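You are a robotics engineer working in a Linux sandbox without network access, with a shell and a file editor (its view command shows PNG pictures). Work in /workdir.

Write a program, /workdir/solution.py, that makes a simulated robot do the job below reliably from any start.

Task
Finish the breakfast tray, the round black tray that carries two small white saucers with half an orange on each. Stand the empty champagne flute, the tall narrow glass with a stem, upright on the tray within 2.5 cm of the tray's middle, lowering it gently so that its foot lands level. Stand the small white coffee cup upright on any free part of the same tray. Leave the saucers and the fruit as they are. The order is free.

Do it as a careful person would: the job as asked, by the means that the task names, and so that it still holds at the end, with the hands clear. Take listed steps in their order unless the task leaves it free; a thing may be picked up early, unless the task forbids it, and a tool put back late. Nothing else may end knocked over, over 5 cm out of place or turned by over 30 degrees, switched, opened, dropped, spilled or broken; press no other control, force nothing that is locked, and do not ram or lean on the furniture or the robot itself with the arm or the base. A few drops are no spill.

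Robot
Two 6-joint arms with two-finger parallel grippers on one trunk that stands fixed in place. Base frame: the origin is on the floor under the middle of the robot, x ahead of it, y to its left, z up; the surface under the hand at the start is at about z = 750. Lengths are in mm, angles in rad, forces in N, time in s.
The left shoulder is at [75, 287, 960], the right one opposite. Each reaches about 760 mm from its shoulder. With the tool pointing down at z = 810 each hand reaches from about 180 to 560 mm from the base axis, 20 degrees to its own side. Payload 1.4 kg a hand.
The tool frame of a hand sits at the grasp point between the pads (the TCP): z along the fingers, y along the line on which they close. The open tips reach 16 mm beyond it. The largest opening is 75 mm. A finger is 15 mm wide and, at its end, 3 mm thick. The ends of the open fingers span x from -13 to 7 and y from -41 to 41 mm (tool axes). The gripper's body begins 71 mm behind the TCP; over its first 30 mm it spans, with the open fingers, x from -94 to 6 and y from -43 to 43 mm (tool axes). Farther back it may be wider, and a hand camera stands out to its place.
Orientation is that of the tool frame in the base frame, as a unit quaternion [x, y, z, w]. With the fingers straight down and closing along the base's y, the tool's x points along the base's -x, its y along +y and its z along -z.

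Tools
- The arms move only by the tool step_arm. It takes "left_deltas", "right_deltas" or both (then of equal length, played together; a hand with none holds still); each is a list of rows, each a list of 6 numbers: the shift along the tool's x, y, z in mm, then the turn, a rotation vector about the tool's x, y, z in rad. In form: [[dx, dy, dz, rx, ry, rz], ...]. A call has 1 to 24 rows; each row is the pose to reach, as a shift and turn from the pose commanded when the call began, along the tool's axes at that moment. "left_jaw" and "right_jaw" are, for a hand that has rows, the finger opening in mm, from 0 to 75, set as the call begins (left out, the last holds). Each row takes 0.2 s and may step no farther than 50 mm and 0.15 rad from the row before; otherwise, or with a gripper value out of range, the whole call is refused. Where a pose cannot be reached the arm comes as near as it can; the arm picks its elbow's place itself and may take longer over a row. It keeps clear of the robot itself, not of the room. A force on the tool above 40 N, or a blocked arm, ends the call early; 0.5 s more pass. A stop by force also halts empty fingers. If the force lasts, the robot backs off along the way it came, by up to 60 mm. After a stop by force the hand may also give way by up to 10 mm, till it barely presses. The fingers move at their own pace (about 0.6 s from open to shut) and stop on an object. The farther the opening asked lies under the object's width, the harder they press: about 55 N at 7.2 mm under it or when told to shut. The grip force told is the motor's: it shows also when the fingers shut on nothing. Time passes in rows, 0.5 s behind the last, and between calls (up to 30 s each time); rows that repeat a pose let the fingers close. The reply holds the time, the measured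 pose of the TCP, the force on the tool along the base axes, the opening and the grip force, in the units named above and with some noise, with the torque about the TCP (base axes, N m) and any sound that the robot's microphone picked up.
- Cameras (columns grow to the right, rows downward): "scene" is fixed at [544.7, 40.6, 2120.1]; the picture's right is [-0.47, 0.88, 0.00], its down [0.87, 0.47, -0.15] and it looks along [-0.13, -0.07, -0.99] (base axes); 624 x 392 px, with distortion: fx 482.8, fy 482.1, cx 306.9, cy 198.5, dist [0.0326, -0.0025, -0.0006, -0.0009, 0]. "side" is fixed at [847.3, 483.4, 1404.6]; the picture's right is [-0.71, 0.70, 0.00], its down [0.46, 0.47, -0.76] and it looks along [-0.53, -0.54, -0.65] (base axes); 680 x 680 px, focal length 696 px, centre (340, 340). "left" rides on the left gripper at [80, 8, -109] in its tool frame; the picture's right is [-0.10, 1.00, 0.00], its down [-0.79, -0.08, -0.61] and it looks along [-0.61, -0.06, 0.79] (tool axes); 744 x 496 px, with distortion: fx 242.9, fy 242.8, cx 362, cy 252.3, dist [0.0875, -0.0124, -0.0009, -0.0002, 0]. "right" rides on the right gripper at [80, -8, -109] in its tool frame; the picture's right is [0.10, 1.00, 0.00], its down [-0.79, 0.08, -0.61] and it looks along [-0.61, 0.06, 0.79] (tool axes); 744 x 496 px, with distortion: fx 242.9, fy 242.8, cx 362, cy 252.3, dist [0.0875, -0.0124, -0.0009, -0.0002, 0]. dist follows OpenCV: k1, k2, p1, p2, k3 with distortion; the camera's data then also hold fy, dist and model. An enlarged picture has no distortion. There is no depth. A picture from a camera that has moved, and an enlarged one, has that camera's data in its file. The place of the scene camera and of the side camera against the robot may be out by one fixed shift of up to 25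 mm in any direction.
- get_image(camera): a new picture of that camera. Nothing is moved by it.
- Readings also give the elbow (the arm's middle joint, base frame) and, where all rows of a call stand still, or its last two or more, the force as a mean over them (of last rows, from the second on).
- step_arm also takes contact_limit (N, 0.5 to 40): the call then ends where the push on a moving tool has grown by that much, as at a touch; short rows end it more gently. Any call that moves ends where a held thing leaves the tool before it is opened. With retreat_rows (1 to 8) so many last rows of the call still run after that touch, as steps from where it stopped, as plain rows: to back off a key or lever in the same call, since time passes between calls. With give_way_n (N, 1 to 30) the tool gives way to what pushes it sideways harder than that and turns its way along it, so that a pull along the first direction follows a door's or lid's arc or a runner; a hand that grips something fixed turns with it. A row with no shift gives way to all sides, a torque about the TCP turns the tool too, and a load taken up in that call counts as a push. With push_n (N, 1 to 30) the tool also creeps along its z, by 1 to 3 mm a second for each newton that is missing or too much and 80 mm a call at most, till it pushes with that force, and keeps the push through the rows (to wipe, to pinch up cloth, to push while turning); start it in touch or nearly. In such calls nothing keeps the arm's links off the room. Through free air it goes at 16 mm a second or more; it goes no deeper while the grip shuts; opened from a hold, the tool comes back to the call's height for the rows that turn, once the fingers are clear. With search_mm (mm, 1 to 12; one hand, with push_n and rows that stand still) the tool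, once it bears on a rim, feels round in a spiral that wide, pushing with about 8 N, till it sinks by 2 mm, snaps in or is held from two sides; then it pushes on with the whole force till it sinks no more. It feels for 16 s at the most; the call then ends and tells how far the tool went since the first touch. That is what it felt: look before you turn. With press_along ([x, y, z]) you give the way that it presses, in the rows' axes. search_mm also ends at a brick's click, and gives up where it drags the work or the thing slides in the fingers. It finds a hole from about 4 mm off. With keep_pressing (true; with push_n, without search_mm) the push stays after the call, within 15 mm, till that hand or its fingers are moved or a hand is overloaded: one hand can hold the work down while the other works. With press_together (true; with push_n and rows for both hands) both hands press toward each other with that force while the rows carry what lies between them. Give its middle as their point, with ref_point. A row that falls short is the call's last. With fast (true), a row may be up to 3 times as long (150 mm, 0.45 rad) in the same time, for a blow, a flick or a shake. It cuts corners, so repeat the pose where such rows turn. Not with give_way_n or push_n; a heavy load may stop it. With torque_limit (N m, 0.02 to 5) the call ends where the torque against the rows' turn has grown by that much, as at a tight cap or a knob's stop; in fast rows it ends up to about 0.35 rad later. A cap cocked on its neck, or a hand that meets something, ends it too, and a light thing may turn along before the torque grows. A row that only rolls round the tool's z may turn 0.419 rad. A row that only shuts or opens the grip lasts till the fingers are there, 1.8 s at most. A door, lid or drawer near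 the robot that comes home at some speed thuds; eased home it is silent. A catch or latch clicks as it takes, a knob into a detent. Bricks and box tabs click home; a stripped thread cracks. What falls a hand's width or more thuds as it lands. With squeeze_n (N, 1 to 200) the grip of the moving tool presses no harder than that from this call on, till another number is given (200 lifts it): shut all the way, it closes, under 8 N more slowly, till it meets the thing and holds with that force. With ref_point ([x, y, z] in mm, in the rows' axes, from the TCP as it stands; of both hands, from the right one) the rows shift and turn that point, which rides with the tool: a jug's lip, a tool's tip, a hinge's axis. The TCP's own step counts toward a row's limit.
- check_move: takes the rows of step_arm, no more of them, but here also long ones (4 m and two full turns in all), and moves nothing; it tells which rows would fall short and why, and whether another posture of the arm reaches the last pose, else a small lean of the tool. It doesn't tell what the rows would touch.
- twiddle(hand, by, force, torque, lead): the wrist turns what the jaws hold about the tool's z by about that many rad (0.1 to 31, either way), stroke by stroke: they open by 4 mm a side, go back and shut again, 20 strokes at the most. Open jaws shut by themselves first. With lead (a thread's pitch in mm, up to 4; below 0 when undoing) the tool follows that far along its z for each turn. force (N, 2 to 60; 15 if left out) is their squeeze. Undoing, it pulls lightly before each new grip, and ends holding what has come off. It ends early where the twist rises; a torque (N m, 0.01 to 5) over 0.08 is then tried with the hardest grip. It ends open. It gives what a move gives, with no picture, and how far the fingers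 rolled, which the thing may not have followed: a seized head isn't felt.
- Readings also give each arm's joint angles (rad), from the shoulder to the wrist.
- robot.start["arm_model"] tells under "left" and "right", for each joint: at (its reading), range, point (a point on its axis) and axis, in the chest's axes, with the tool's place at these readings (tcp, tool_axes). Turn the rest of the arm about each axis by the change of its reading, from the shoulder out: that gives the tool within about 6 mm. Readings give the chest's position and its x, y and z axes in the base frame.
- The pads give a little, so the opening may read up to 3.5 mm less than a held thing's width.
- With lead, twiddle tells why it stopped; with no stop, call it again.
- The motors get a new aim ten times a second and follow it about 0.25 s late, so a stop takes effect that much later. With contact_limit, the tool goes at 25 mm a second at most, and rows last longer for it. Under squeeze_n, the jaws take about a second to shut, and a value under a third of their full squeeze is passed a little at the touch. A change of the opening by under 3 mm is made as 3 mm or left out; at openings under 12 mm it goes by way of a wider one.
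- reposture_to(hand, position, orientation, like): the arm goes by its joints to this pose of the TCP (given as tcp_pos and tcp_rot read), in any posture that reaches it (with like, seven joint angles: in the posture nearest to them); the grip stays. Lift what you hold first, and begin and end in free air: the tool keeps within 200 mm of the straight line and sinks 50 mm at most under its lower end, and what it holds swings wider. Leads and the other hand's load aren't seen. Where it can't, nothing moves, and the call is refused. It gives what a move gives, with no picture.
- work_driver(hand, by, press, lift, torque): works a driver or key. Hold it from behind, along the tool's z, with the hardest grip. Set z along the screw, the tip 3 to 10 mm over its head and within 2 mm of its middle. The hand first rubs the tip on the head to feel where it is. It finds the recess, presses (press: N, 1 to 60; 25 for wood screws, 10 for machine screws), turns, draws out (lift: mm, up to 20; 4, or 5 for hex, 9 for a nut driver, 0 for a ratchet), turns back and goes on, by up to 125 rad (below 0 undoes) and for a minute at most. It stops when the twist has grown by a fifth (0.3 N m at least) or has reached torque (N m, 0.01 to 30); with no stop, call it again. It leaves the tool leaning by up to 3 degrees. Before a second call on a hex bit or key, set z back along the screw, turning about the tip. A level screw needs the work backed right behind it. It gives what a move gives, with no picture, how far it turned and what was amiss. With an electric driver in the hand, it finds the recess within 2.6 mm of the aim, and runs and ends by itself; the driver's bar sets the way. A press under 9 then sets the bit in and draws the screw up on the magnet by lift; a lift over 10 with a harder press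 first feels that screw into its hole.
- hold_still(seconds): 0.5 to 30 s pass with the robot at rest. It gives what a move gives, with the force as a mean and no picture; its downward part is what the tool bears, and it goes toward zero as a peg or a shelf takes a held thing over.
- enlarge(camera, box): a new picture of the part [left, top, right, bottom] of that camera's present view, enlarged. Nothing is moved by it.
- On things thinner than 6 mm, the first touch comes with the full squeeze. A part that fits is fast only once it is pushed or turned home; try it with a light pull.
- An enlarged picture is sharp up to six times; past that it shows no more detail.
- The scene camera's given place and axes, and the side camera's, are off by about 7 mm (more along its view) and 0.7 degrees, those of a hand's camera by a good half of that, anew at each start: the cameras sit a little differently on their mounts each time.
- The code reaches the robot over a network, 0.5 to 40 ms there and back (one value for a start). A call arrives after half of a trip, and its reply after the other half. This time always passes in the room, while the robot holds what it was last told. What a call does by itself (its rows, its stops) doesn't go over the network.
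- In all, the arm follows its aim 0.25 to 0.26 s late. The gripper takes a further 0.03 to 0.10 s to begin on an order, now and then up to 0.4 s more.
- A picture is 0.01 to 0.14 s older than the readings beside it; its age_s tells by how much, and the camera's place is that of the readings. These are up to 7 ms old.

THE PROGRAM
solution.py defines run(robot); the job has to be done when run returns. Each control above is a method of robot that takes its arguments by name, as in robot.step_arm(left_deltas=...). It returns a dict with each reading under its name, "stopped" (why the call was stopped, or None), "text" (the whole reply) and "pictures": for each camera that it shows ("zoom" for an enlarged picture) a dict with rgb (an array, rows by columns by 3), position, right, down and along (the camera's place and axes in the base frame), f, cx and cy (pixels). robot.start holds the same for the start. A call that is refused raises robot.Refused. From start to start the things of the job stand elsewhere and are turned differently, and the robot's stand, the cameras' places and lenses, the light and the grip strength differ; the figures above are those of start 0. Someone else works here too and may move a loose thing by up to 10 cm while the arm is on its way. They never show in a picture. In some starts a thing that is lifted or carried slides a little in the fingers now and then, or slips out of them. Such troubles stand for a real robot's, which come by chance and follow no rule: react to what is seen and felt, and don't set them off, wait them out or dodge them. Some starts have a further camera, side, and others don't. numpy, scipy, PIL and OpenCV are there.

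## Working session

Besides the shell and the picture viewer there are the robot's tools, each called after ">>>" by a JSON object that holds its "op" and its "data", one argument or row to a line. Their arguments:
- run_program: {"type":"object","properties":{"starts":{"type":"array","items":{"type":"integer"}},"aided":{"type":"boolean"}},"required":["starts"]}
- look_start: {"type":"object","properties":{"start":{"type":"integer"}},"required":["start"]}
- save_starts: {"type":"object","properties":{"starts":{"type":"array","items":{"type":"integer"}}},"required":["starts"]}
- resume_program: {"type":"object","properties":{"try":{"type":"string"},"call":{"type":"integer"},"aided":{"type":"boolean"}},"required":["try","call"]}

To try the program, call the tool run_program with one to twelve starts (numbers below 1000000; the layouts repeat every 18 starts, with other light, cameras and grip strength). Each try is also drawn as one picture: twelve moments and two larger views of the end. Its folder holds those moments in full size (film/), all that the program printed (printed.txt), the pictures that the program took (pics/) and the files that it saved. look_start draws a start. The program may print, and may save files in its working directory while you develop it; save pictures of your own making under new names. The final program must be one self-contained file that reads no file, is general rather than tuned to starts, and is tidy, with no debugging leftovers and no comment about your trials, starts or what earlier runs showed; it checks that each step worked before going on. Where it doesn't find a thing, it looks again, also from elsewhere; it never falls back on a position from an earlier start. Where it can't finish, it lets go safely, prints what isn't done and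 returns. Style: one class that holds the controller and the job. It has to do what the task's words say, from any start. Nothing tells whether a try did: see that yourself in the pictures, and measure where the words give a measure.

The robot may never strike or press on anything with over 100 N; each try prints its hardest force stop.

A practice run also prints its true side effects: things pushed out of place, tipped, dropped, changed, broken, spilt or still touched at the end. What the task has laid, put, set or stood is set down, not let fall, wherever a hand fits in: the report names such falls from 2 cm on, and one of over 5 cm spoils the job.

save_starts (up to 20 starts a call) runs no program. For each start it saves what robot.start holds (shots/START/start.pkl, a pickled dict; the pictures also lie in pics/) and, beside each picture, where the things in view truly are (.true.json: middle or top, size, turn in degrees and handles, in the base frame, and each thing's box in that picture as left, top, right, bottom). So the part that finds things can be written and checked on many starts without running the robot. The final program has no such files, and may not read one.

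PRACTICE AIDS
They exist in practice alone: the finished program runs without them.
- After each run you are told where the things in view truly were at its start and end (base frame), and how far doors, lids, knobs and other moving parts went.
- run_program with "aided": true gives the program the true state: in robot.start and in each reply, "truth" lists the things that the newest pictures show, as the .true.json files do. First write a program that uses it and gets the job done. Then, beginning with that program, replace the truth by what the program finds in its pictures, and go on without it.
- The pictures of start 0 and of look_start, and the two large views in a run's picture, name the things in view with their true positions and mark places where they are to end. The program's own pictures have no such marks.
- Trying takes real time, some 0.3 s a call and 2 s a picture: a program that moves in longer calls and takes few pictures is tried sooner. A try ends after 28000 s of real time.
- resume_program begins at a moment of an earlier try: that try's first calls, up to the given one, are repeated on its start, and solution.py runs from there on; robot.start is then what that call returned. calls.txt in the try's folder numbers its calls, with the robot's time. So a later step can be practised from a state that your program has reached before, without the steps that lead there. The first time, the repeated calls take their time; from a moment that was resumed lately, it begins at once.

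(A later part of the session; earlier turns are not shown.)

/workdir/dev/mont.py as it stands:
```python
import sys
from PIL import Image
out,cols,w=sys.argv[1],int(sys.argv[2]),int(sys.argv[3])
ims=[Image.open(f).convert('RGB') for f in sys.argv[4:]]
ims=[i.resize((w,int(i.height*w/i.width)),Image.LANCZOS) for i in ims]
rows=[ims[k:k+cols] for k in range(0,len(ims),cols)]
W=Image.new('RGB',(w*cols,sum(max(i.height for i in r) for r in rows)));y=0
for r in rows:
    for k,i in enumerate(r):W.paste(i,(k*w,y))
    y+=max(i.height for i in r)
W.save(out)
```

View /tmp/m.png

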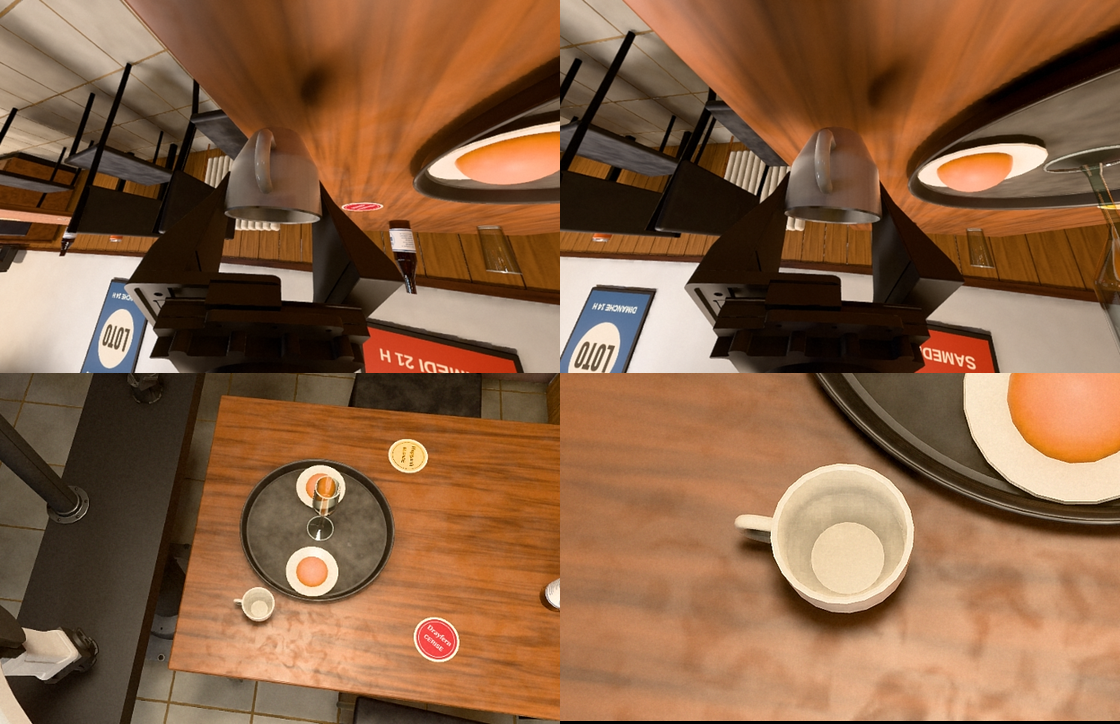

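>>> {"op": "run_program", "data": {
  "starts": [1012,1013,1014,1015,1016,1017,2001,2002,2003,2004,2005,2006]
}}

```text
start 1012: the program ran to its end; ended at 178 s after 462 calls; force stops 0; side effects: none; picture: runs/037_start1012/film.png
truly, at the start (base frame, mm): champagne flute middle [389.0, -207.0, 852.0], turned -18.0 degrees; round tray middle [480.0, 100.0, 762.0], turned 180.0 degrees; coffee cup middle [235.0, -26.0, 779.0], turned -75.0 degrees; orange half middle [480.0, -5.0, 774.0], turned 180.0 degrees; saucer middle [480.0, -5.0, 756.0], turned 180.0 degrees; orange half middle [480.0, 205.0, 774.0], turned 180.0 degrees; saucer middle [480.0, 205.0, 756.0], turned 180.0 degrees
truly, at the end (base frame, mm): champagne flute middle [487.0, 100.0, 856.0], turned -11.0 degrees; round tray middle [480.0, 100.0, 762.0], turned 180.0 degrees; coffee cup middle [375.0, 90.0, 783.0], turned 176.0 degrees; orange half middle [480.0, 205.0, 774.0], turned 180.0 degrees; saucer middle [480.0, 205.0, 756.0], turned 180.0 degrees
Done: the champagne flute stands in its place on the tray.
Done: the coffee cup stands in its place on the tray.

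start 1013: the program ran to its end; ended at 156 s after 152 calls; force stops 0; side effects: none; picture: runs/037_start1013/film.png
truly, at the start (base frame, mm): champagne flute middle [579.0, -162.0, 852.0], turned -158.0 degrees; round tray middle [530.0, 100.0, 762.0], turned 180.0 degrees; coffee cup middle [416.0, -214.0, 779.0], turned -151.0 degrees; orange half middle [530.0, -5.0, 774.0], turned 180.0 degrees; saucer middle [530.0, -5.0, 756.0], turned 180.0 degrees; orange half middle [530.0, 205.0, 774.0], turned 180.0 degrees; saucer middle [530.0, 205.0, 756.0], turned 180.0 degrees
truly, at the end (base frame, mm): champagne flute middle [538.0, 104.0, 856.0], turned -133.0 degrees; round tray middle [530.0, 100.0, 762.0], turned 180.0 degrees; coffee cup middle [427.0, 96.0, 783.0], turned -126.0 degrees; orange half middle [530.0, 205.0, 774.0], turned 180.0 degrees
Done: the champagne flute stands in its place on the tray.
Done: the coffee cup stands in its place on the tray.

start 1014: the program ran to its end; ended at 177 s after 231 calls; force stops 0; side effects: none; picture: runs/037_start1014/film.png
truly, at the start (base frame, mm): champagne flute middle [454.0, -235.0, 852.0], turned -36.0 degrees; round tray middle [530.0, 50.0, 762.0], turned 180.0 degrees; coffee cup middle [293.0, -225.0, 779.0], turned -161.0 degrees; orange half middle [530.0, 155.0, 774.0], turned 180.0 degrees; orange half middle [530.0, -55.0, 774.0], turned 180.0 degrees; saucer middle [530.0, 155.0, 756.0], turned 180.0 degrees; saucer middle [530.0, -55.0, 756.0], turned 180.0 degrees
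truly, at the end (base frame, mm): champagne flute middle [537.0, 52.0, 856.0], turned -8.0 degrees; round tray middle [530.0, 50.0, 762.0], turned 180.0 degrees; coffee cup middle [424.0, 46.0, 783.0], turned -138.0 degrees
Setback: the coffee cup is not where it was seen.
Done: the champagne flute stands in its place on the tray.
Done: the coffee cup stands in its place on the tray.

start 1015: the program ran to its end; ended at 311 s after 311 calls; force stops 0; side effects: none; picture: runs/037_start1015/film.png
truly, at the start (base frame, mm): champagne flute middle [525.0, -214.0, 852.0], turned -83.0 degrees; round tray middle [530.0, 100.0, 762.0], turned 180.0 degrees; coffee cup middle [355.0, -173.0, 779.0], turned 155.0 degrees; orange half middle [530.0, 205.0, 774.0], turned 180.0 degrees; saucer middle [530.0, 205.0, 756.0], turned 180.0 degrees; orange half middle [530.0, -5.0, 774.0], turned 180.0 degrees; saucer middle [530.0, -5.0, 756.0], turned 180.0 degrees
truly, at the end (base frame, mm): champagne flute middle [537.0, 104.0, 856.0], turned -65.0 degrees; round tray middle [530.0, 100.0, 762.0], turned 180.0 degrees; coffee cup middle [423.0, 84.0, 783.0], turned -164.0 degrees
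Setback: the champagne flute has slid in the fingers.
Setback: the champagne flute has slid in the fingers.
Setback: the coffee cup is not where it was seen.
Done: the champagne flute stands in its place on the tray.
Done: the coffee cup stands in its place on the tray.

start 1016: the program ran to its end; ended at 167 s after 172 calls; force stops 0; side effects: none; picture: runs/037_start1016/film.png
truly, at the start (base frame, mm): champagne flute middle [617.0, -267.0, 852.0], turned 177.0 degrees; round tray middle [580.0, 50.0, 762.0], turned 180.0 degrees; coffee cup middle [455.0, -256.0, 779.0], turned 139.0 degrees; orange half middle [580.0, -55.0, 774.0], turned 180.0 degrees; orange half middle [580.0, 155.0, 774.0], turned 180.0 degrees; saucer middle [580.0, -55.0, 756.0], turned 180.0 degrees; saucer middle [580.0, 155.0, 756.0], turned 180.0 degrees
truly, at the end (base frame, mm): champagne flute middle [589.0, 53.0, 856.0], turned -152.0 degrees; round tray middle [580.0, 50.0, 762.0], turned 180.0 degrees; coffee cup middle [472.0, 38.0, 783.0], turned 176.0 degrees
Done: the champagne flute stands in its place on the tray.
Done: the coffee cup stands in its place on the tray.

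start 1017: the program ran to its end; ended at 159 s after 159 calls; force stops 0; side effects: none; picture: runs/037_start1017/film.png
truly, at the start (base frame, mm): champagne flute middle [398.0, -185.0, 852.0], turned -16.0 degrees; round tray middle [530.0, 100.0, 762.0], turned 180.0 degrees; coffee cup middle [349.0, -100.0, 779.0], turned 180.0 degrees; orange half middle [530.0, 205.0, 774.0], turned 180.0 degrees; orange half middle [530.0, -5.0, 774.0], turned 180.0 degrees; saucer middle [530.0, 205.0, 756.0], turned 180.0 degrees; saucer middle [530.0, -5.0, 756.0], turned 180.0 degrees
truly, at the end (base frame, mm): champagne flute middle [533.0, 102.0, 856.0], turned -18.0 degrees; round tray middle [530.0, 100.0, 762.0], turned 180.0 degrees; coffee cup middle [426.0, 84.0, 783.0], turned -167.0 degrees
Done: the champagne flute stands in its place on the tray.
Done: the coffee cup stands in its place on the tray.

start 2001: the program ran to its end; ended at 228 s after 397 calls; force stops 0; side effects: none; picture: runs/037_start2001/film.png
truly, at the start (base frame, mm): champagne flute middle [449.0, -163.0, 852.0], turned -155.0 degrees; round tray middle [480.0, 100.0, 762.0], turned 180.0 degrees; coffee cup middle [255.0, -172.0, 779.0], turned -41.0 degrees; orange half middle [480.0, -5.0, 774.0], turned 180.0 degrees; saucer middle [480.0, -5.0, 756.0], turned 180.0 degrees; orange half middle [480.0, 205.0, 774.0], turned 180.0 degrees; saucer middle [480.0, 205.0, 756.0], turned 180.0 degrees
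truly, at the end (base frame, mm): champagne flute middle [483.0, 104.0, 856.0], turned -128.0 degrees; round tray middle [480.0, 100.0, 762.0], turned 180.0 degrees; coffee cup middle [390.0, 92.0, 783.0], turned -36.0 degrees; orange half middle [480.0, 205.0, 774.0], turned 180.0 degrees; saucer middle [480.0, 205.0, 756.0], turned 180.0 degrees
Setback: the champagne flute has slid in the fingers.
Done: the champagne flute stands in its place on the tray.
Done: the coffee cup stands in its place on the tray.

start 2002: the program ran to its end; ended at 240 s after 653 calls; force stops 0; side effects: none; picture: runs/037_start2002/film.png
truly, at the start (base frame, mm): champagne flute middle [389.0, -207.0, 852.0], turned -18.0 degrees; round tray middle [480.0, 100.0, 762.0], turned 180.0 degrees; coffee cup middle [235.0, -26.0, 779.0], turned -75.0 degrees; orange half middle [480.0, 205.0, 774.0], turned 180.0 degrees; saucer middle [480.0, 205.0, 756.0], turned 180.0 degrees; orange half middle [480.0, -5.0, 774.0], turned 180.0 degrees; saucer middle [480.0, -5.0, 756.0], turned 180.0 degrees
truly, at the end (base frame, mm): champagne flute middle [487.0, 105.0, 856.0], turned 30.0 degrees; round tray middle [480.0, 100.0, 762.0], turned 180.0 degrees; coffee cup middle [379.0, 101.0, 783.0], turned -132.0 degrees; orange half middle [480.0, 205.0, 774.0], turned 180.0 degrees
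Setback: the champagne flute has slid in the fingers.
Done: the champagne flute stands in its place on the tray.
Done: the coffee cup stands in its place on the tray.

start 2003: the program ran to its end; ended at 162 s after 160 calls; force stops 0; side effects: none; picture: runs/037_start2003/film.png
truly, at the start (base frame, mm): champagne flute middle [579.0, -162.0, 852.0], turned -158.0 degrees; round tray middle [530.0, 100.0, 762.0], turned 180.0 degrees; coffee cup middle [416.0, -214.0, 779.0], turned -151.0 degrees; orange half middle [530.0, -5.0, 774.0], turned 180.0 degrees; saucer middle [530.0, -5.0, 756.0], turned 180.0 degrees; orange half middle [530.0, 205.0, 774.0], turned 180.0 degrees; saucer middle [530.0, 205.0, 756.0], turned 180.0 degrees
truly, at the end (base frame, mm): champagne flute middle [535.0, 103.0, 856.0], turned -133.0 degrees; round tray middle [530.0, 100.0, 762.0], turned 180.0 degrees; coffee cup middle [426.0, 96.0, 783.0], turned -131.0 degrees; orange half middle [530.0, 205.0, 774.0], turned 180.0 degrees; saucer middle [530.0, 205.0, 756.0], turned 180.0 degrees
Done: the champagne flute stands in its place on the tray.
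Done: the coffee cup stands in its place on the tray.

start 2004: the program ran to its end; ended at 157 s after 203 calls; force stops 0; side effects: none; picture: runs/037_start2004/film.png
truly, at the start (base frame, mm): champagne flute middle [454.0, -235.0, 852.0], turned -36.0 degrees; round tray middle [530.0, 50.0, 762.0], turned 180.0 degrees; coffee cup middle [293.0, -225.0, 779.0], turned -161.0 degrees; orange half middle [530.0, 155.0, 774.0], turned 180.0 degrees; orange half middle [530.0, -55.0, 774.0], turned 180.0 degrees; saucer middle [530.0, 155.0, 756.0], turned 180.0 degrees; saucer middle [530.0, -55.0, 756.0], turned 180.0 degrees
truly, at the end (base frame, mm): champagne flute middle [538.0, 49.0, 856.0], turned -8.0 degrees; round tray middle [530.0, 50.0, 762.0], turned 180.0 degrees; coffee cup middle [425.0, 42.0, 783.0], turned 152.0 degrees
Done: the champagne flute stands in its place on the tray.
Done: the coffee cup stands in its place on the tray.

start 2005: the program ran to its end; ended at 167 s after 157 calls; force stops 0; side effects: none; picture: runs/037_start2005/film.png
truly, at the start (base frame, mm): champagne flute middle [525.0, -214.0, 852.0], turned -83.0 degrees; round tray middle [530.0, 100.0, 762.0], turned 180.0 degrees; coffee cup middle [355.0, -173.0, 779.0], turned 155.0 degrees; orange half middle [530.0, 205.0, 774.0], turned 180.0 degrees; saucer middle [530.0, 205.0, 756.0], turned 180.0 degrees; orange half middle [530.0, -5.0, 774.0], turned 180.0 degrees; saucer middle [530.0, -5.0, 756.0], turned 180.0 degrees
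truly, at the end (base frame, mm): champagne flute middle [540.0, 101.0, 856.0], turned -54.0 degrees; round tray middle [530.0, 100.0, 762.0], turned 180.0 degrees; coffee cup middle [420.0, 86.0, 783.0], turned 169.0 degrees
Done: the champagne flute stands in its place on the tray.
Done: the coffee cup stands in its place on the tray.

start 2006: the program ran to its end; ended at 186 s after 204 calls; force stops 0; side effects: none; picture: runs/037_start2006/film.png
truly, at the start (base frame, mm): champagne flute middle [617.0, -267.0, 852.0], turned 177.0 degrees; round tray middle [580.0, 50.0, 762.0], turned 180.0 degrees; coffee cup middle [455.0, -256.0, 779.0], turned 139.0 degrees; orange half middle [580.0, 155.0, 774.0], turned 180.0 degrees; orange half middle [580.0, -55.0, 774.0], turned 180.0 degrees; saucer middle [580.0, 155.0, 756.0], turned 180.0 degrees; saucer middle [580.0, -55.0, 756.0], turned 180.0 degrees
truly, at the end (base frame, mm): champagne flute middle [583.0, 50.0, 856.0], turned -152.0 degrees; round tray middle [580.0, 50.0, 762.0], turned 180.0 degrees; coffee cup middle [472.0, 35.0, 783.0], turned 172.0 degrees
Setback: the coffee cup is not where it was seen.
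Done: the champagne flute stands in its place on the tray.
Done: the coffee cup stands in its place on the tray.
```

>>> {"op": "run_program", "data": {
  "starts": [2007,2008,2009,2010,2011,2012,2013,2014,2015,2016,2017,2018]
}}

```text
start 2007: the program ran to its end; ended at 154 s after 157 calls; force stops 0; side effects: none; picture: runs/038_start2007/film.png
truly, at the start (base frame, mm): champagne flute middle [398.0, -185.0, 852.0], turned -16.0 degrees; round tray middle [530.0, 100.0, 762.0], turned 180.0 degrees; coffee cup middle [349.0, -100.0, 779.0], turned 180.0 degrees; orange half middle [530.0, 205.0, 774.0], turned 180.0 degrees; saucer middle [530.0, 205.0, 756.0], turned 180.0 degrees; orange half middle [530.0, -5.0, 774.0], turned 180.0 degrees; saucer middle [530.0, -5.0, 756.0], turned 180.0 degrees
truly, at the end (base frame, mm): champagne flute middle [533.0, 103.0, 856.0], turned -14.0 degrees; round tray middle [530.0, 100.0, 762.0], turned 180.0 degrees; coffee cup middle [424.0, 87.0, 783.0], turned -177.0 degrees
Done: the champagne flute stands in its place on the tray.
Done: the coffee cup stands in its place on the tray.

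start 2008: the program ran to its end; ended at 160 s after 161 calls; force stops 0; side effects: none; picture: runs/038_start2008/film.png
truly, at the start (base frame, mm): champagne flute middle [593.0, -133.0, 852.0], turned -48.0 degrees; round tray middle [530.0, 100.0, 762.0], turned 180.0 degrees; coffee cup middle [378.0, -202.0, 779.0], turned 47.0 degrees; orange half middle [530.0, -5.0, 774.0], turned 180.0 degrees; saucer middle [530.0, -5.0, 756.0], turned 180.0 degrees; orange half middle [530.0, 205.0, 774.0], turned 180.0 degrees; saucer middle [530.0, 205.0, 756.0], turned 180.0 degrees
truly, at the end (base frame, mm): champagne flute middle [532.0, 102.0, 856.0], turned -25.0 degrees; round tray middle [530.0, 100.0, 762.0], turned 180.0 degrees; coffee cup middle [441.0, 115.0, 783.0], turned 47.0 degrees; orange half middle [530.0, 205.0, 774.0], turned 180.0 degrees; saucer middle [530.0, 205.0, 756.0], turned 180.0 degrees
Done: the champagne flute stands in its place on the tray.
Done: the coffee cup stands in its place on the tray.

start 2009: the program ran to its end; ended at 261 s after 262 calls; force stops 0; side effects: none; picture: runs/038_start2009/film.png
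truly, at the start (base frame, mm): champagne flute middle [683.0, -214.0, 852.0], turned -126.0 degrees; round tray middle [580.0, 50.0, 762.0], turned 180.0 degrees; coffee cup middle [349.0, -181.0, 779.0], turned -103.0 degrees; orange half middle [580.0, -55.0, 774.0], turned 180.0 degrees; saucer middle [580.0, -55.0, 756.0], turned 180.0 degrees; orange half middle [580.0, 155.0, 774.0], turned 180.0 degrees; saucer middle [580.0, 155.0, 756.0], turned 180.0 degrees
truly, at the end (base frame, mm): champagne flute middle [588.0, 51.0, 856.0], turned -111.0 degrees; round tray middle [580.0, 50.0, 762.0], turned 180.0 degrees; coffee cup middle [474.0, 50.0, 783.0], turned -138.0 degrees
Setback: the coffee cup is not where it was seen.
Setback: the champagne flute has slid in the fingers.
Done: the champagne flute stands in its place on the tray.
Done: the coffee cup stands in its place on the tray.

start 2010: the program ran to its end; ended at 187 s after 230 calls; force stops 0; side effects: none; picture: runs/038_start2010/film.png
truly, at the start (base frame, mm): champagne flute middle [600.0, -123.0, 852.0], turned 178.0 degrees; round tray middle [580.0, 150.0, 762.0], turned 180.0 degrees; coffee cup middle [450.0, -140.0, 779.0], turned -164.0 degrees; orange half middle [580.0, 45.0, 774.0], turned 180.0 degrees; orange half middle [580.0, 255.0, 774.0], turned 180.0 degrees; saucer middle [580.0, 45.0, 756.0], turned 180.0 degrees; saucer middle [580.0, 255.0, 756.0], turned 180.0 degrees
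truly, at the end (base frame, mm): champagne flute middle [585.0, 150.0, 856.0], turned -169.0 degrees; round tray middle [580.0, 150.0, 762.0], turned 180.0 degrees; coffee cup middle [475.0, 149.0, 783.0], turned -130.0 degrees
Setback: the coffee cup is not where it was seen.
Done: the champagne flute stands in its place on the tray.
Done: the coffee cup stands in its place on the tray.

start 2011: the program ran to its end; ended at 185 s after 198 calls; force stops 0; side effects: none; picture: runs/038_start2011/film.png
truly, at the start (base frame, mm): champagne flute middle [602.0, -168.0, 852.0], turned 100.0 degrees; round tray middle [530.0, 100.0, 762.0], turned 180.0 degrees; coffee cup middle [434.0, -179.0, 779.0], turned 178.0 degrees; orange half middle [530.0, 205.0, 774.0], turned 180.0 degrees; orange half middle [530.0, -5.0, 774.0], turned 180.0 degrees; saucer middle [530.0, 205.0, 756.0], turned 180.0 degrees; saucer middle [530.0, -5.0, 756.0], turned 180.0 degrees
truly, at the end (base frame, mm): champagne flute middle [539.0, 102.0, 856.0], turned 127.0 degrees; round tray middle [530.0, 100.0, 762.0], turned 180.0 degrees; coffee cup middle [425.0, 98.0, 783.0], turned -135.0 degrees
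Setback: the coffee cup is not where it was seen.
Done: the champagne flute stands in its place on the tray.
Done: the coffee cup stands in its place on the tray.

start 2012: the program ran to its end; ended at 313 s after 324 calls; force stops 0; side effects: none; picture: runs/038_start2012/film.png
truly, at the start (base frame, mm): champagne flute middle [492.0, -225.0, 852.0], turned 135.0 degrees; round tray middle [580.0, 50.0, 762.0], turned 180.0 degrees; coffee cup middle [375.0, -242.0, 779.0], turned 129.0 degrees; orange half middle [580.0, -55.0, 774.0], turned 180.0 degrees; orange half middle [580.0, 155.0, 774.0], turned 180.0 degrees; saucer middle [580.0, -55.0, 756.0], turned 180.0 degrees; saucer middle [580.0, 155.0, 756.0], turned 180.0 degrees
truly, at the end (base frame, mm): champagne flute middle [587.0, 51.0, 856.0], turned 180.0 degrees; round tray middle [580.0, 50.0, 762.0], turned 180.0 degrees; coffee cup middle [476.0, 37.0, 783.0], turned 175.0 degrees
Setback: the champagne flute has slid in the fingers.
Setback: the champagne flute has slid in the fingers.
Setback: the coffee cup is not where it was seen.
Done: the champagne flute stands in its place on the tray.
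Done: the coffee cup stands in its place on the tray.

start 2013: the program ran to its end; ended at 219 s after 210 calls; force stops 0; side effects: none; picture: runs/038_start2013/film.png
truly, at the start (base frame, mm): champagne flute middle [497.0, -132.0, 852.0], turned 122.0 degrees; round tray middle [480.0, 100.0, 762.0], turned 180.0 degrees; coffee cup middle [302.0, -198.0, 779.0], turned -115.0 degrees; orange half middle [480.0, -5.0, 774.0], turned 180.0 degrees; saucer middle [480.0, -5.0, 756.0], turned 180.0 degrees; orange half middle [480.0, 205.0, 774.0], turned 180.0 degrees; saucer middle [480.0, 205.0, 756.0], turned 180.0 degrees
truly, at the end (base frame, mm): champagne flute middle [487.0, 105.0, 856.0], turned 152.0 degrees; round tray middle [480.0, 100.0, 762.0], turned 180.0 degrees; coffee cup middle [376.0, 99.0, 783.0], turned -131.0 degrees; orange half middle [480.0, 205.0, 774.0], turned 180.0 degrees; saucer middle [480.0, 205.0, 756.0], turned 180.0 degrees
Setback: the champagne flute has slid in the fingers.
Done: the champagne flute stands in its place on the tray.
Done: the coffee cup stands in its place on the tray.

start 2014: the program ran to its end; ended at 167 s after 204 calls; force stops 0; side effects: none; picture: runs/038_start2014/film.png
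truly, at the start (base frame, mm): champagne flute middle [506.0, -260.0, 852.0], turned 154.0 degrees; round tray middle [530.0, 50.0, 762.0], turned 180.0 degrees; coffee cup middle [303.0, -232.0, 779.0], turned 23.0 degrees; orange half middle [530.0, 155.0, 774.0], turned 180.0 degrees; orange half middle [530.0, -55.0, 774.0], turned 180.0 degrees; saucer middle [530.0, 155.0, 756.0], turned 180.0 degrees; saucer middle [530.0, -55.0, 756.0], turned 180.0 degrees
truly, at the end (base frame, mm): champagne flute middle [539.0, 53.0, 856.0], turned 176.0 degrees; round tray middle [530.0, 50.0, 762.0], turned 180.0 degrees; coffee cup middle [443.0, 27.0, 783.0], turned -30.0 degrees
Done: the champagne flute stands in its place on the tray.
Done: the coffee cup stands in its place on the tray.

start 2015: the program ran to its end; ended at 197 s after 329 calls; force stops 0; side effects: none; picture: runs/038_start2015/film.png
truly, at the start (base frame, mm): champagne flute middle [517.0, -238.0, 852.0], turned 1.0 degrees; round tray middle [480.0, 50.0, 762.0], turned 180.0 degrees; coffee cup middle [245.0, -255.0, 779.0], turned 165.0 degrees; orange half middle [480.0, 155.0, 774.0], turned 180.0 degrees; orange half middle [480.0, -55.0, 774.0], turned 180.0 degrees; saucer middle [480.0, 155.0, 756.0], turned 180.0 degrees; saucer middle [480.0, -55.0, 756.0], turned 180.0 degrees
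truly, at the end (base frame, mm): champagne flute middle [489.0, 53.0, 856.0], turned 40.0 degrees; round tray middle [480.0, 50.0, 762.0], turned 180.0 degrees; coffee cup middle [374.0, 47.0, 783.0], turned -132.0 degrees
Setback: stopped in row 5 (right hand): the held thing left the tool; the commanded pose is now the measured one.
Done: the champagne flute stands in its place on the tray.
Done: the coffee cup stands in its place on the tray.

start 2016: the program ran to its end; ended at 155 s after 180 calls; force stops 0; side effects: none; picture: runs/038_start2016/film.png
truly, at the start (base frame, mm): champagne flute middle [421.0, -202.0, 852.0], turned -179.0 degrees; round tray middle [480.0, 50.0, 762.0], turned 180.0 degrees; coffee cup middle [282.0, -207.0, 779.0], turned -138.0 degrees; orange half middle [480.0, -55.0, 774.0], turned 180.0 degrees; orange half middle [480.0, 155.0, 774.0], turned 180.0 degrees; saucer middle [480.0, -55.0, 756.0], turned 180.0 degrees; saucer middle [480.0, 155.0, 756.0], turned 180.0 degrees
truly, at the end (base frame, mm): champagne flute middle [486.0, 51.0, 856.0], turned -165.0 degrees; round tray middle [480.0, 50.0, 762.0], turned 180.0 degrees; coffee cup middle [374.0, 35.0, 783.0], turned 178.0 degrees
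Done: the champagne flute stands in its place on the tray.
Done: the coffee cup stands in its place on the tray.

start 2017: the program ran to its end; ended at 187 s after 182 calls; force stops 0; side effects: none; picture: runs/038_start2017/film.png
truly, at the start (base frame, mm): champagne flute middle [444.0, -128.0, 852.0], turned -136.0 degrees; round tray middle [480.0, 150.0, 762.0], turned 180.0 degrees; coffee cup middle [336.0, -140.0, 779.0], turned -95.0 degrees; orange half middle [480.0, 45.0, 774.0], turned 180.0 degrees; saucer middle [480.0, 45.0, 756.0], turned 180.0 degrees; orange half middle [480.0, 255.0, 774.0], turned 180.0 degrees; saucer middle [480.0, 255.0, 756.0], turned 180.0 degrees
truly, at the end (base frame, mm): champagne flute middle [484.0, 150.0, 856.0], turned -132.0 degrees; round tray middle [480.0, 150.0, 762.0], turned 180.0 degrees; coffee cup middle [375.0, 147.0, 783.0], turned -128.0 degrees; orange half middle [480.0, 255.0, 774.0], turned 180.0 degrees; saucer middle [480.0, 255.0, 756.0], turned 180.0 degrees
Setback: the coffee cup is not where it was seen.
Done: the champagne flute stands in its place on the tray.
Done: the coffee cup stands in its place on the tray.

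start 2018: the program ran to its end; ended at 164 s after 172 calls; force stops 0; side effects: none; picture: runs/038_start2018/film.png
truly, at the start (base frame, mm): champagne flute middle [589.0, -154.0, 852.0], turned 140.0 degrees; round tray middle [530.0, 100.0, 762.0], turned 180.0 degrees; coffee cup middle [339.0, -198.0, 779.0], turned 153.0 degrees; orange half middle [530.0, 205.0, 774.0], turned 180.0 degrees; saucer middle [530.0, 205.0, 756.0], turned 180.0 degrees; orange half middle [530.0, -5.0, 774.0], turned 180.0 degrees; saucer middle [530.0, -5.0, 756.0], turned 180.0 degrees
truly, at the end (base frame, mm): champagne flute middle [534.0, 102.0, 856.0], turned 154.0 degrees; round tray middle [530.0, 100.0, 762.0], turned 180.0 degrees; coffee cup middle [422.0, 81.0, 783.0], turned -165.0 degrees; orange half middle [530.0, 205.0, 774.0], turned 180.0 degrees; saucer middle [530.0, 205.0, 756.0], turned 180.0 degrees
Done: the champagne flute stands in its place on the tray.
Done: the coffee cup stands in its place on the tray.
```

```bash
cd /workdir/runs; 
for p in "flute has slid" "cup has slid" "has slid" "left the tool" "slipped out" "not where it was seen" "Not done"; do echo "$p: $(grep -l "$p" 03[5-8]_*/printed.txt | wc -l)"; done; ls -d 03[5-8]_* | wc -l
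for d in 03[5-8]_*; do cmp -s $d/solution.py ../solution.py || echo differs $d; done
cd ../dev; python3 mont.py /tmp/ends.png 4 420 $(for d in ../runs/038_*; do ls $d/film/11_*.png; done)
ls ../runs/038_start2015/pics/*.png | xargs -n1 basename | tr '\n' ' '
echo; awk 'length>100' ../solution.py; grep -nE 'note\(|peek\(|keep\(|open\(|pickle|truth|imwrite|TODO' ../solution.py; grep -c '^class ' ../solution.py; grep -n '#' ../solution.py | grep -v -- '-----'; python3 -m pyflakes ../solution.py 2>&1 | head
```

```text
flute has slid: 10
cup has slid: 2
has slid: 10
left the tool: 2
slipped out: 0
not where it was seen: 11
Not done: 0
37
000_left.png 000_right.png 000_scene.png 000_side.png 006_scene.png 007_zoom.png 008_zoom.png 009_zoom.png 013_right.png 018_left.png 103_right.png 106_right.png 108_right.png 109_scene.png 121_scene.png 122_zoom.png 123_zoom.png 124_zoom.png 223_right.png 226_right.png 231_right.png 232_scene.png 239_right.png 241_right.png 243_right.png 246_right.png 248_right.png 250_right.png 252_right.png 256_right.png 273_scene.png 274_zoom.png 275_zoom.png 276_zoom.png 287_left.png 291_right.png 294_right.png 298_right.png 299_scene.png 307_zoom.png 309_zoom.png 311_zoom.png 313_zoom.png 315_zoom.png 318_zoom.png 320_zoom.png 322_zoom.png 324_zoom.png 326_zoom.png 330_zoom.png 333_zoom.png 351_scene.png 352_zoom.png 353_zoom.png 354_zoom.png 
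1
23:TRAVEL_Z = 1020.0  # a hand at this height passes over everything on the table
25:ROUNDS, CLEARING_ROUNDS = 18, 3  # the last rounds only let go and withdraw
27:HAND_CAMERA = np.array([80.0, 0.0, -109.0])  # in the tool frame
28:BODY_MARGINS = (13, 3)  # room between a hand and the robot's body: wanted, and needed
33:# rings: radius, height and width of the bright bands by which a thing is seen.
34:# slide_limit: how far it may slide down in the fingers before it needs a new grip.
45:# A cup that leans on its handle or lies on its tapered side. Its base is the ground under the grip.
50:CUP_PROFILE = ((20.0, 0.0), (32.5, 27.0), (33.0, 58.0))  # radius, height
53:# Outline of the open finger on the tool's +y side, as its own camera sees it (tool frame).
57:# What parts a hand's true pose from its reading: six joint offsets, a shift of the tool, the
58:# fixed camera's shift against the robot, and a shift and turn that change along the way.
62:# How far each joint trails its command: by a load and by friction, both per mm of the joint's
63:# level distance from the tool, and by friction regardless of it.
949:        if kind is CUP and camera == "scene":  # a tipped cup is known by its outline from above
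1007:        if FLUTE.name not in self.things:  # it may stand there unseen
1072:            return  # the other hand would have no room to watch
1361:        self.failed_picks.append(plan.pick)  # till it has worked
python3.13: No module named pyflakes
```

View /tmp/ends.png

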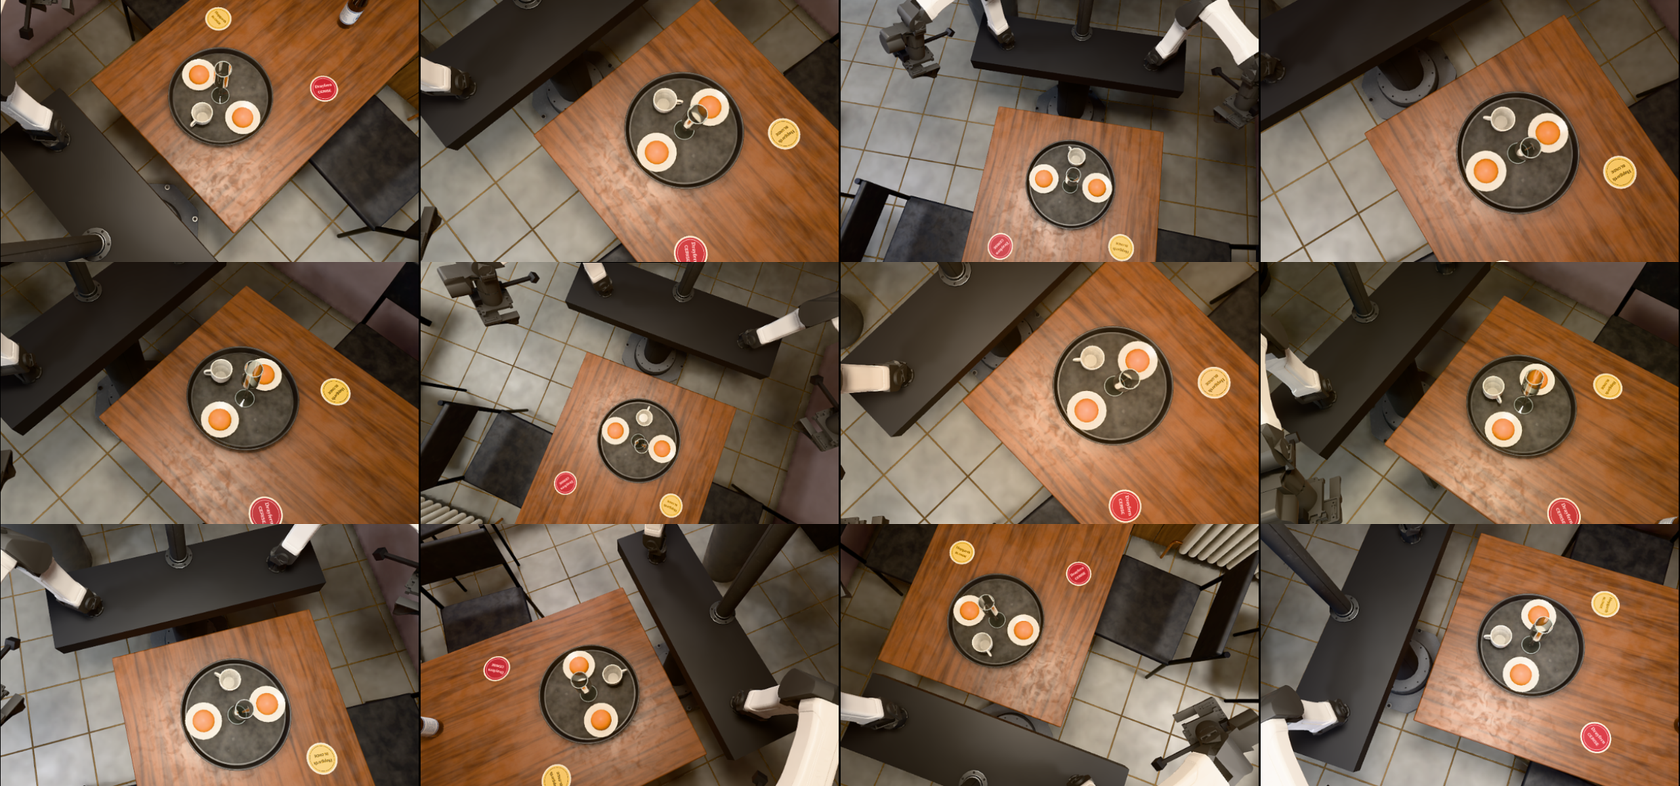

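View /workdir/runs/038_start2015/film.png

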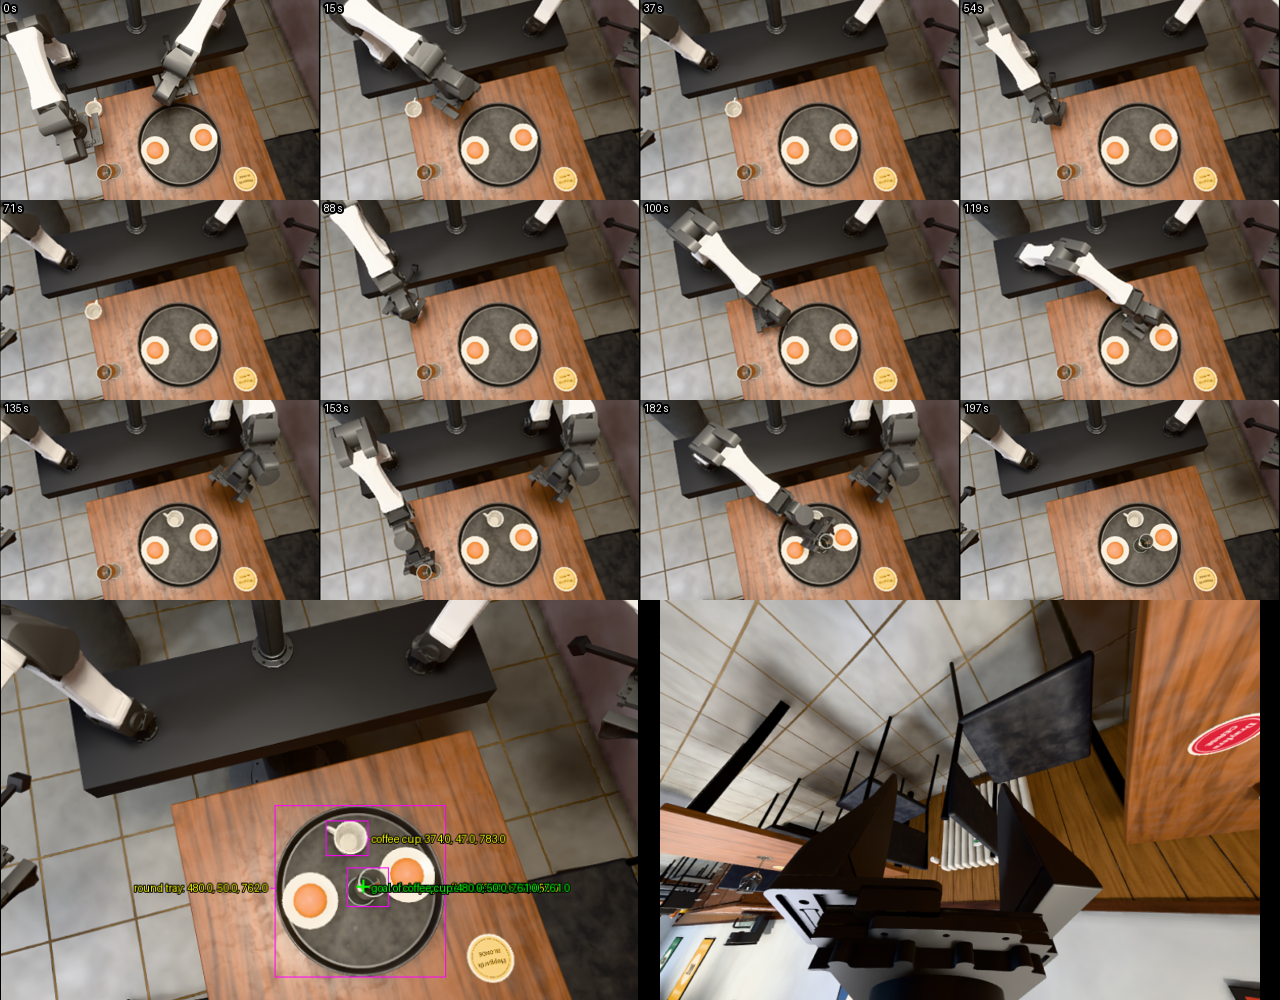

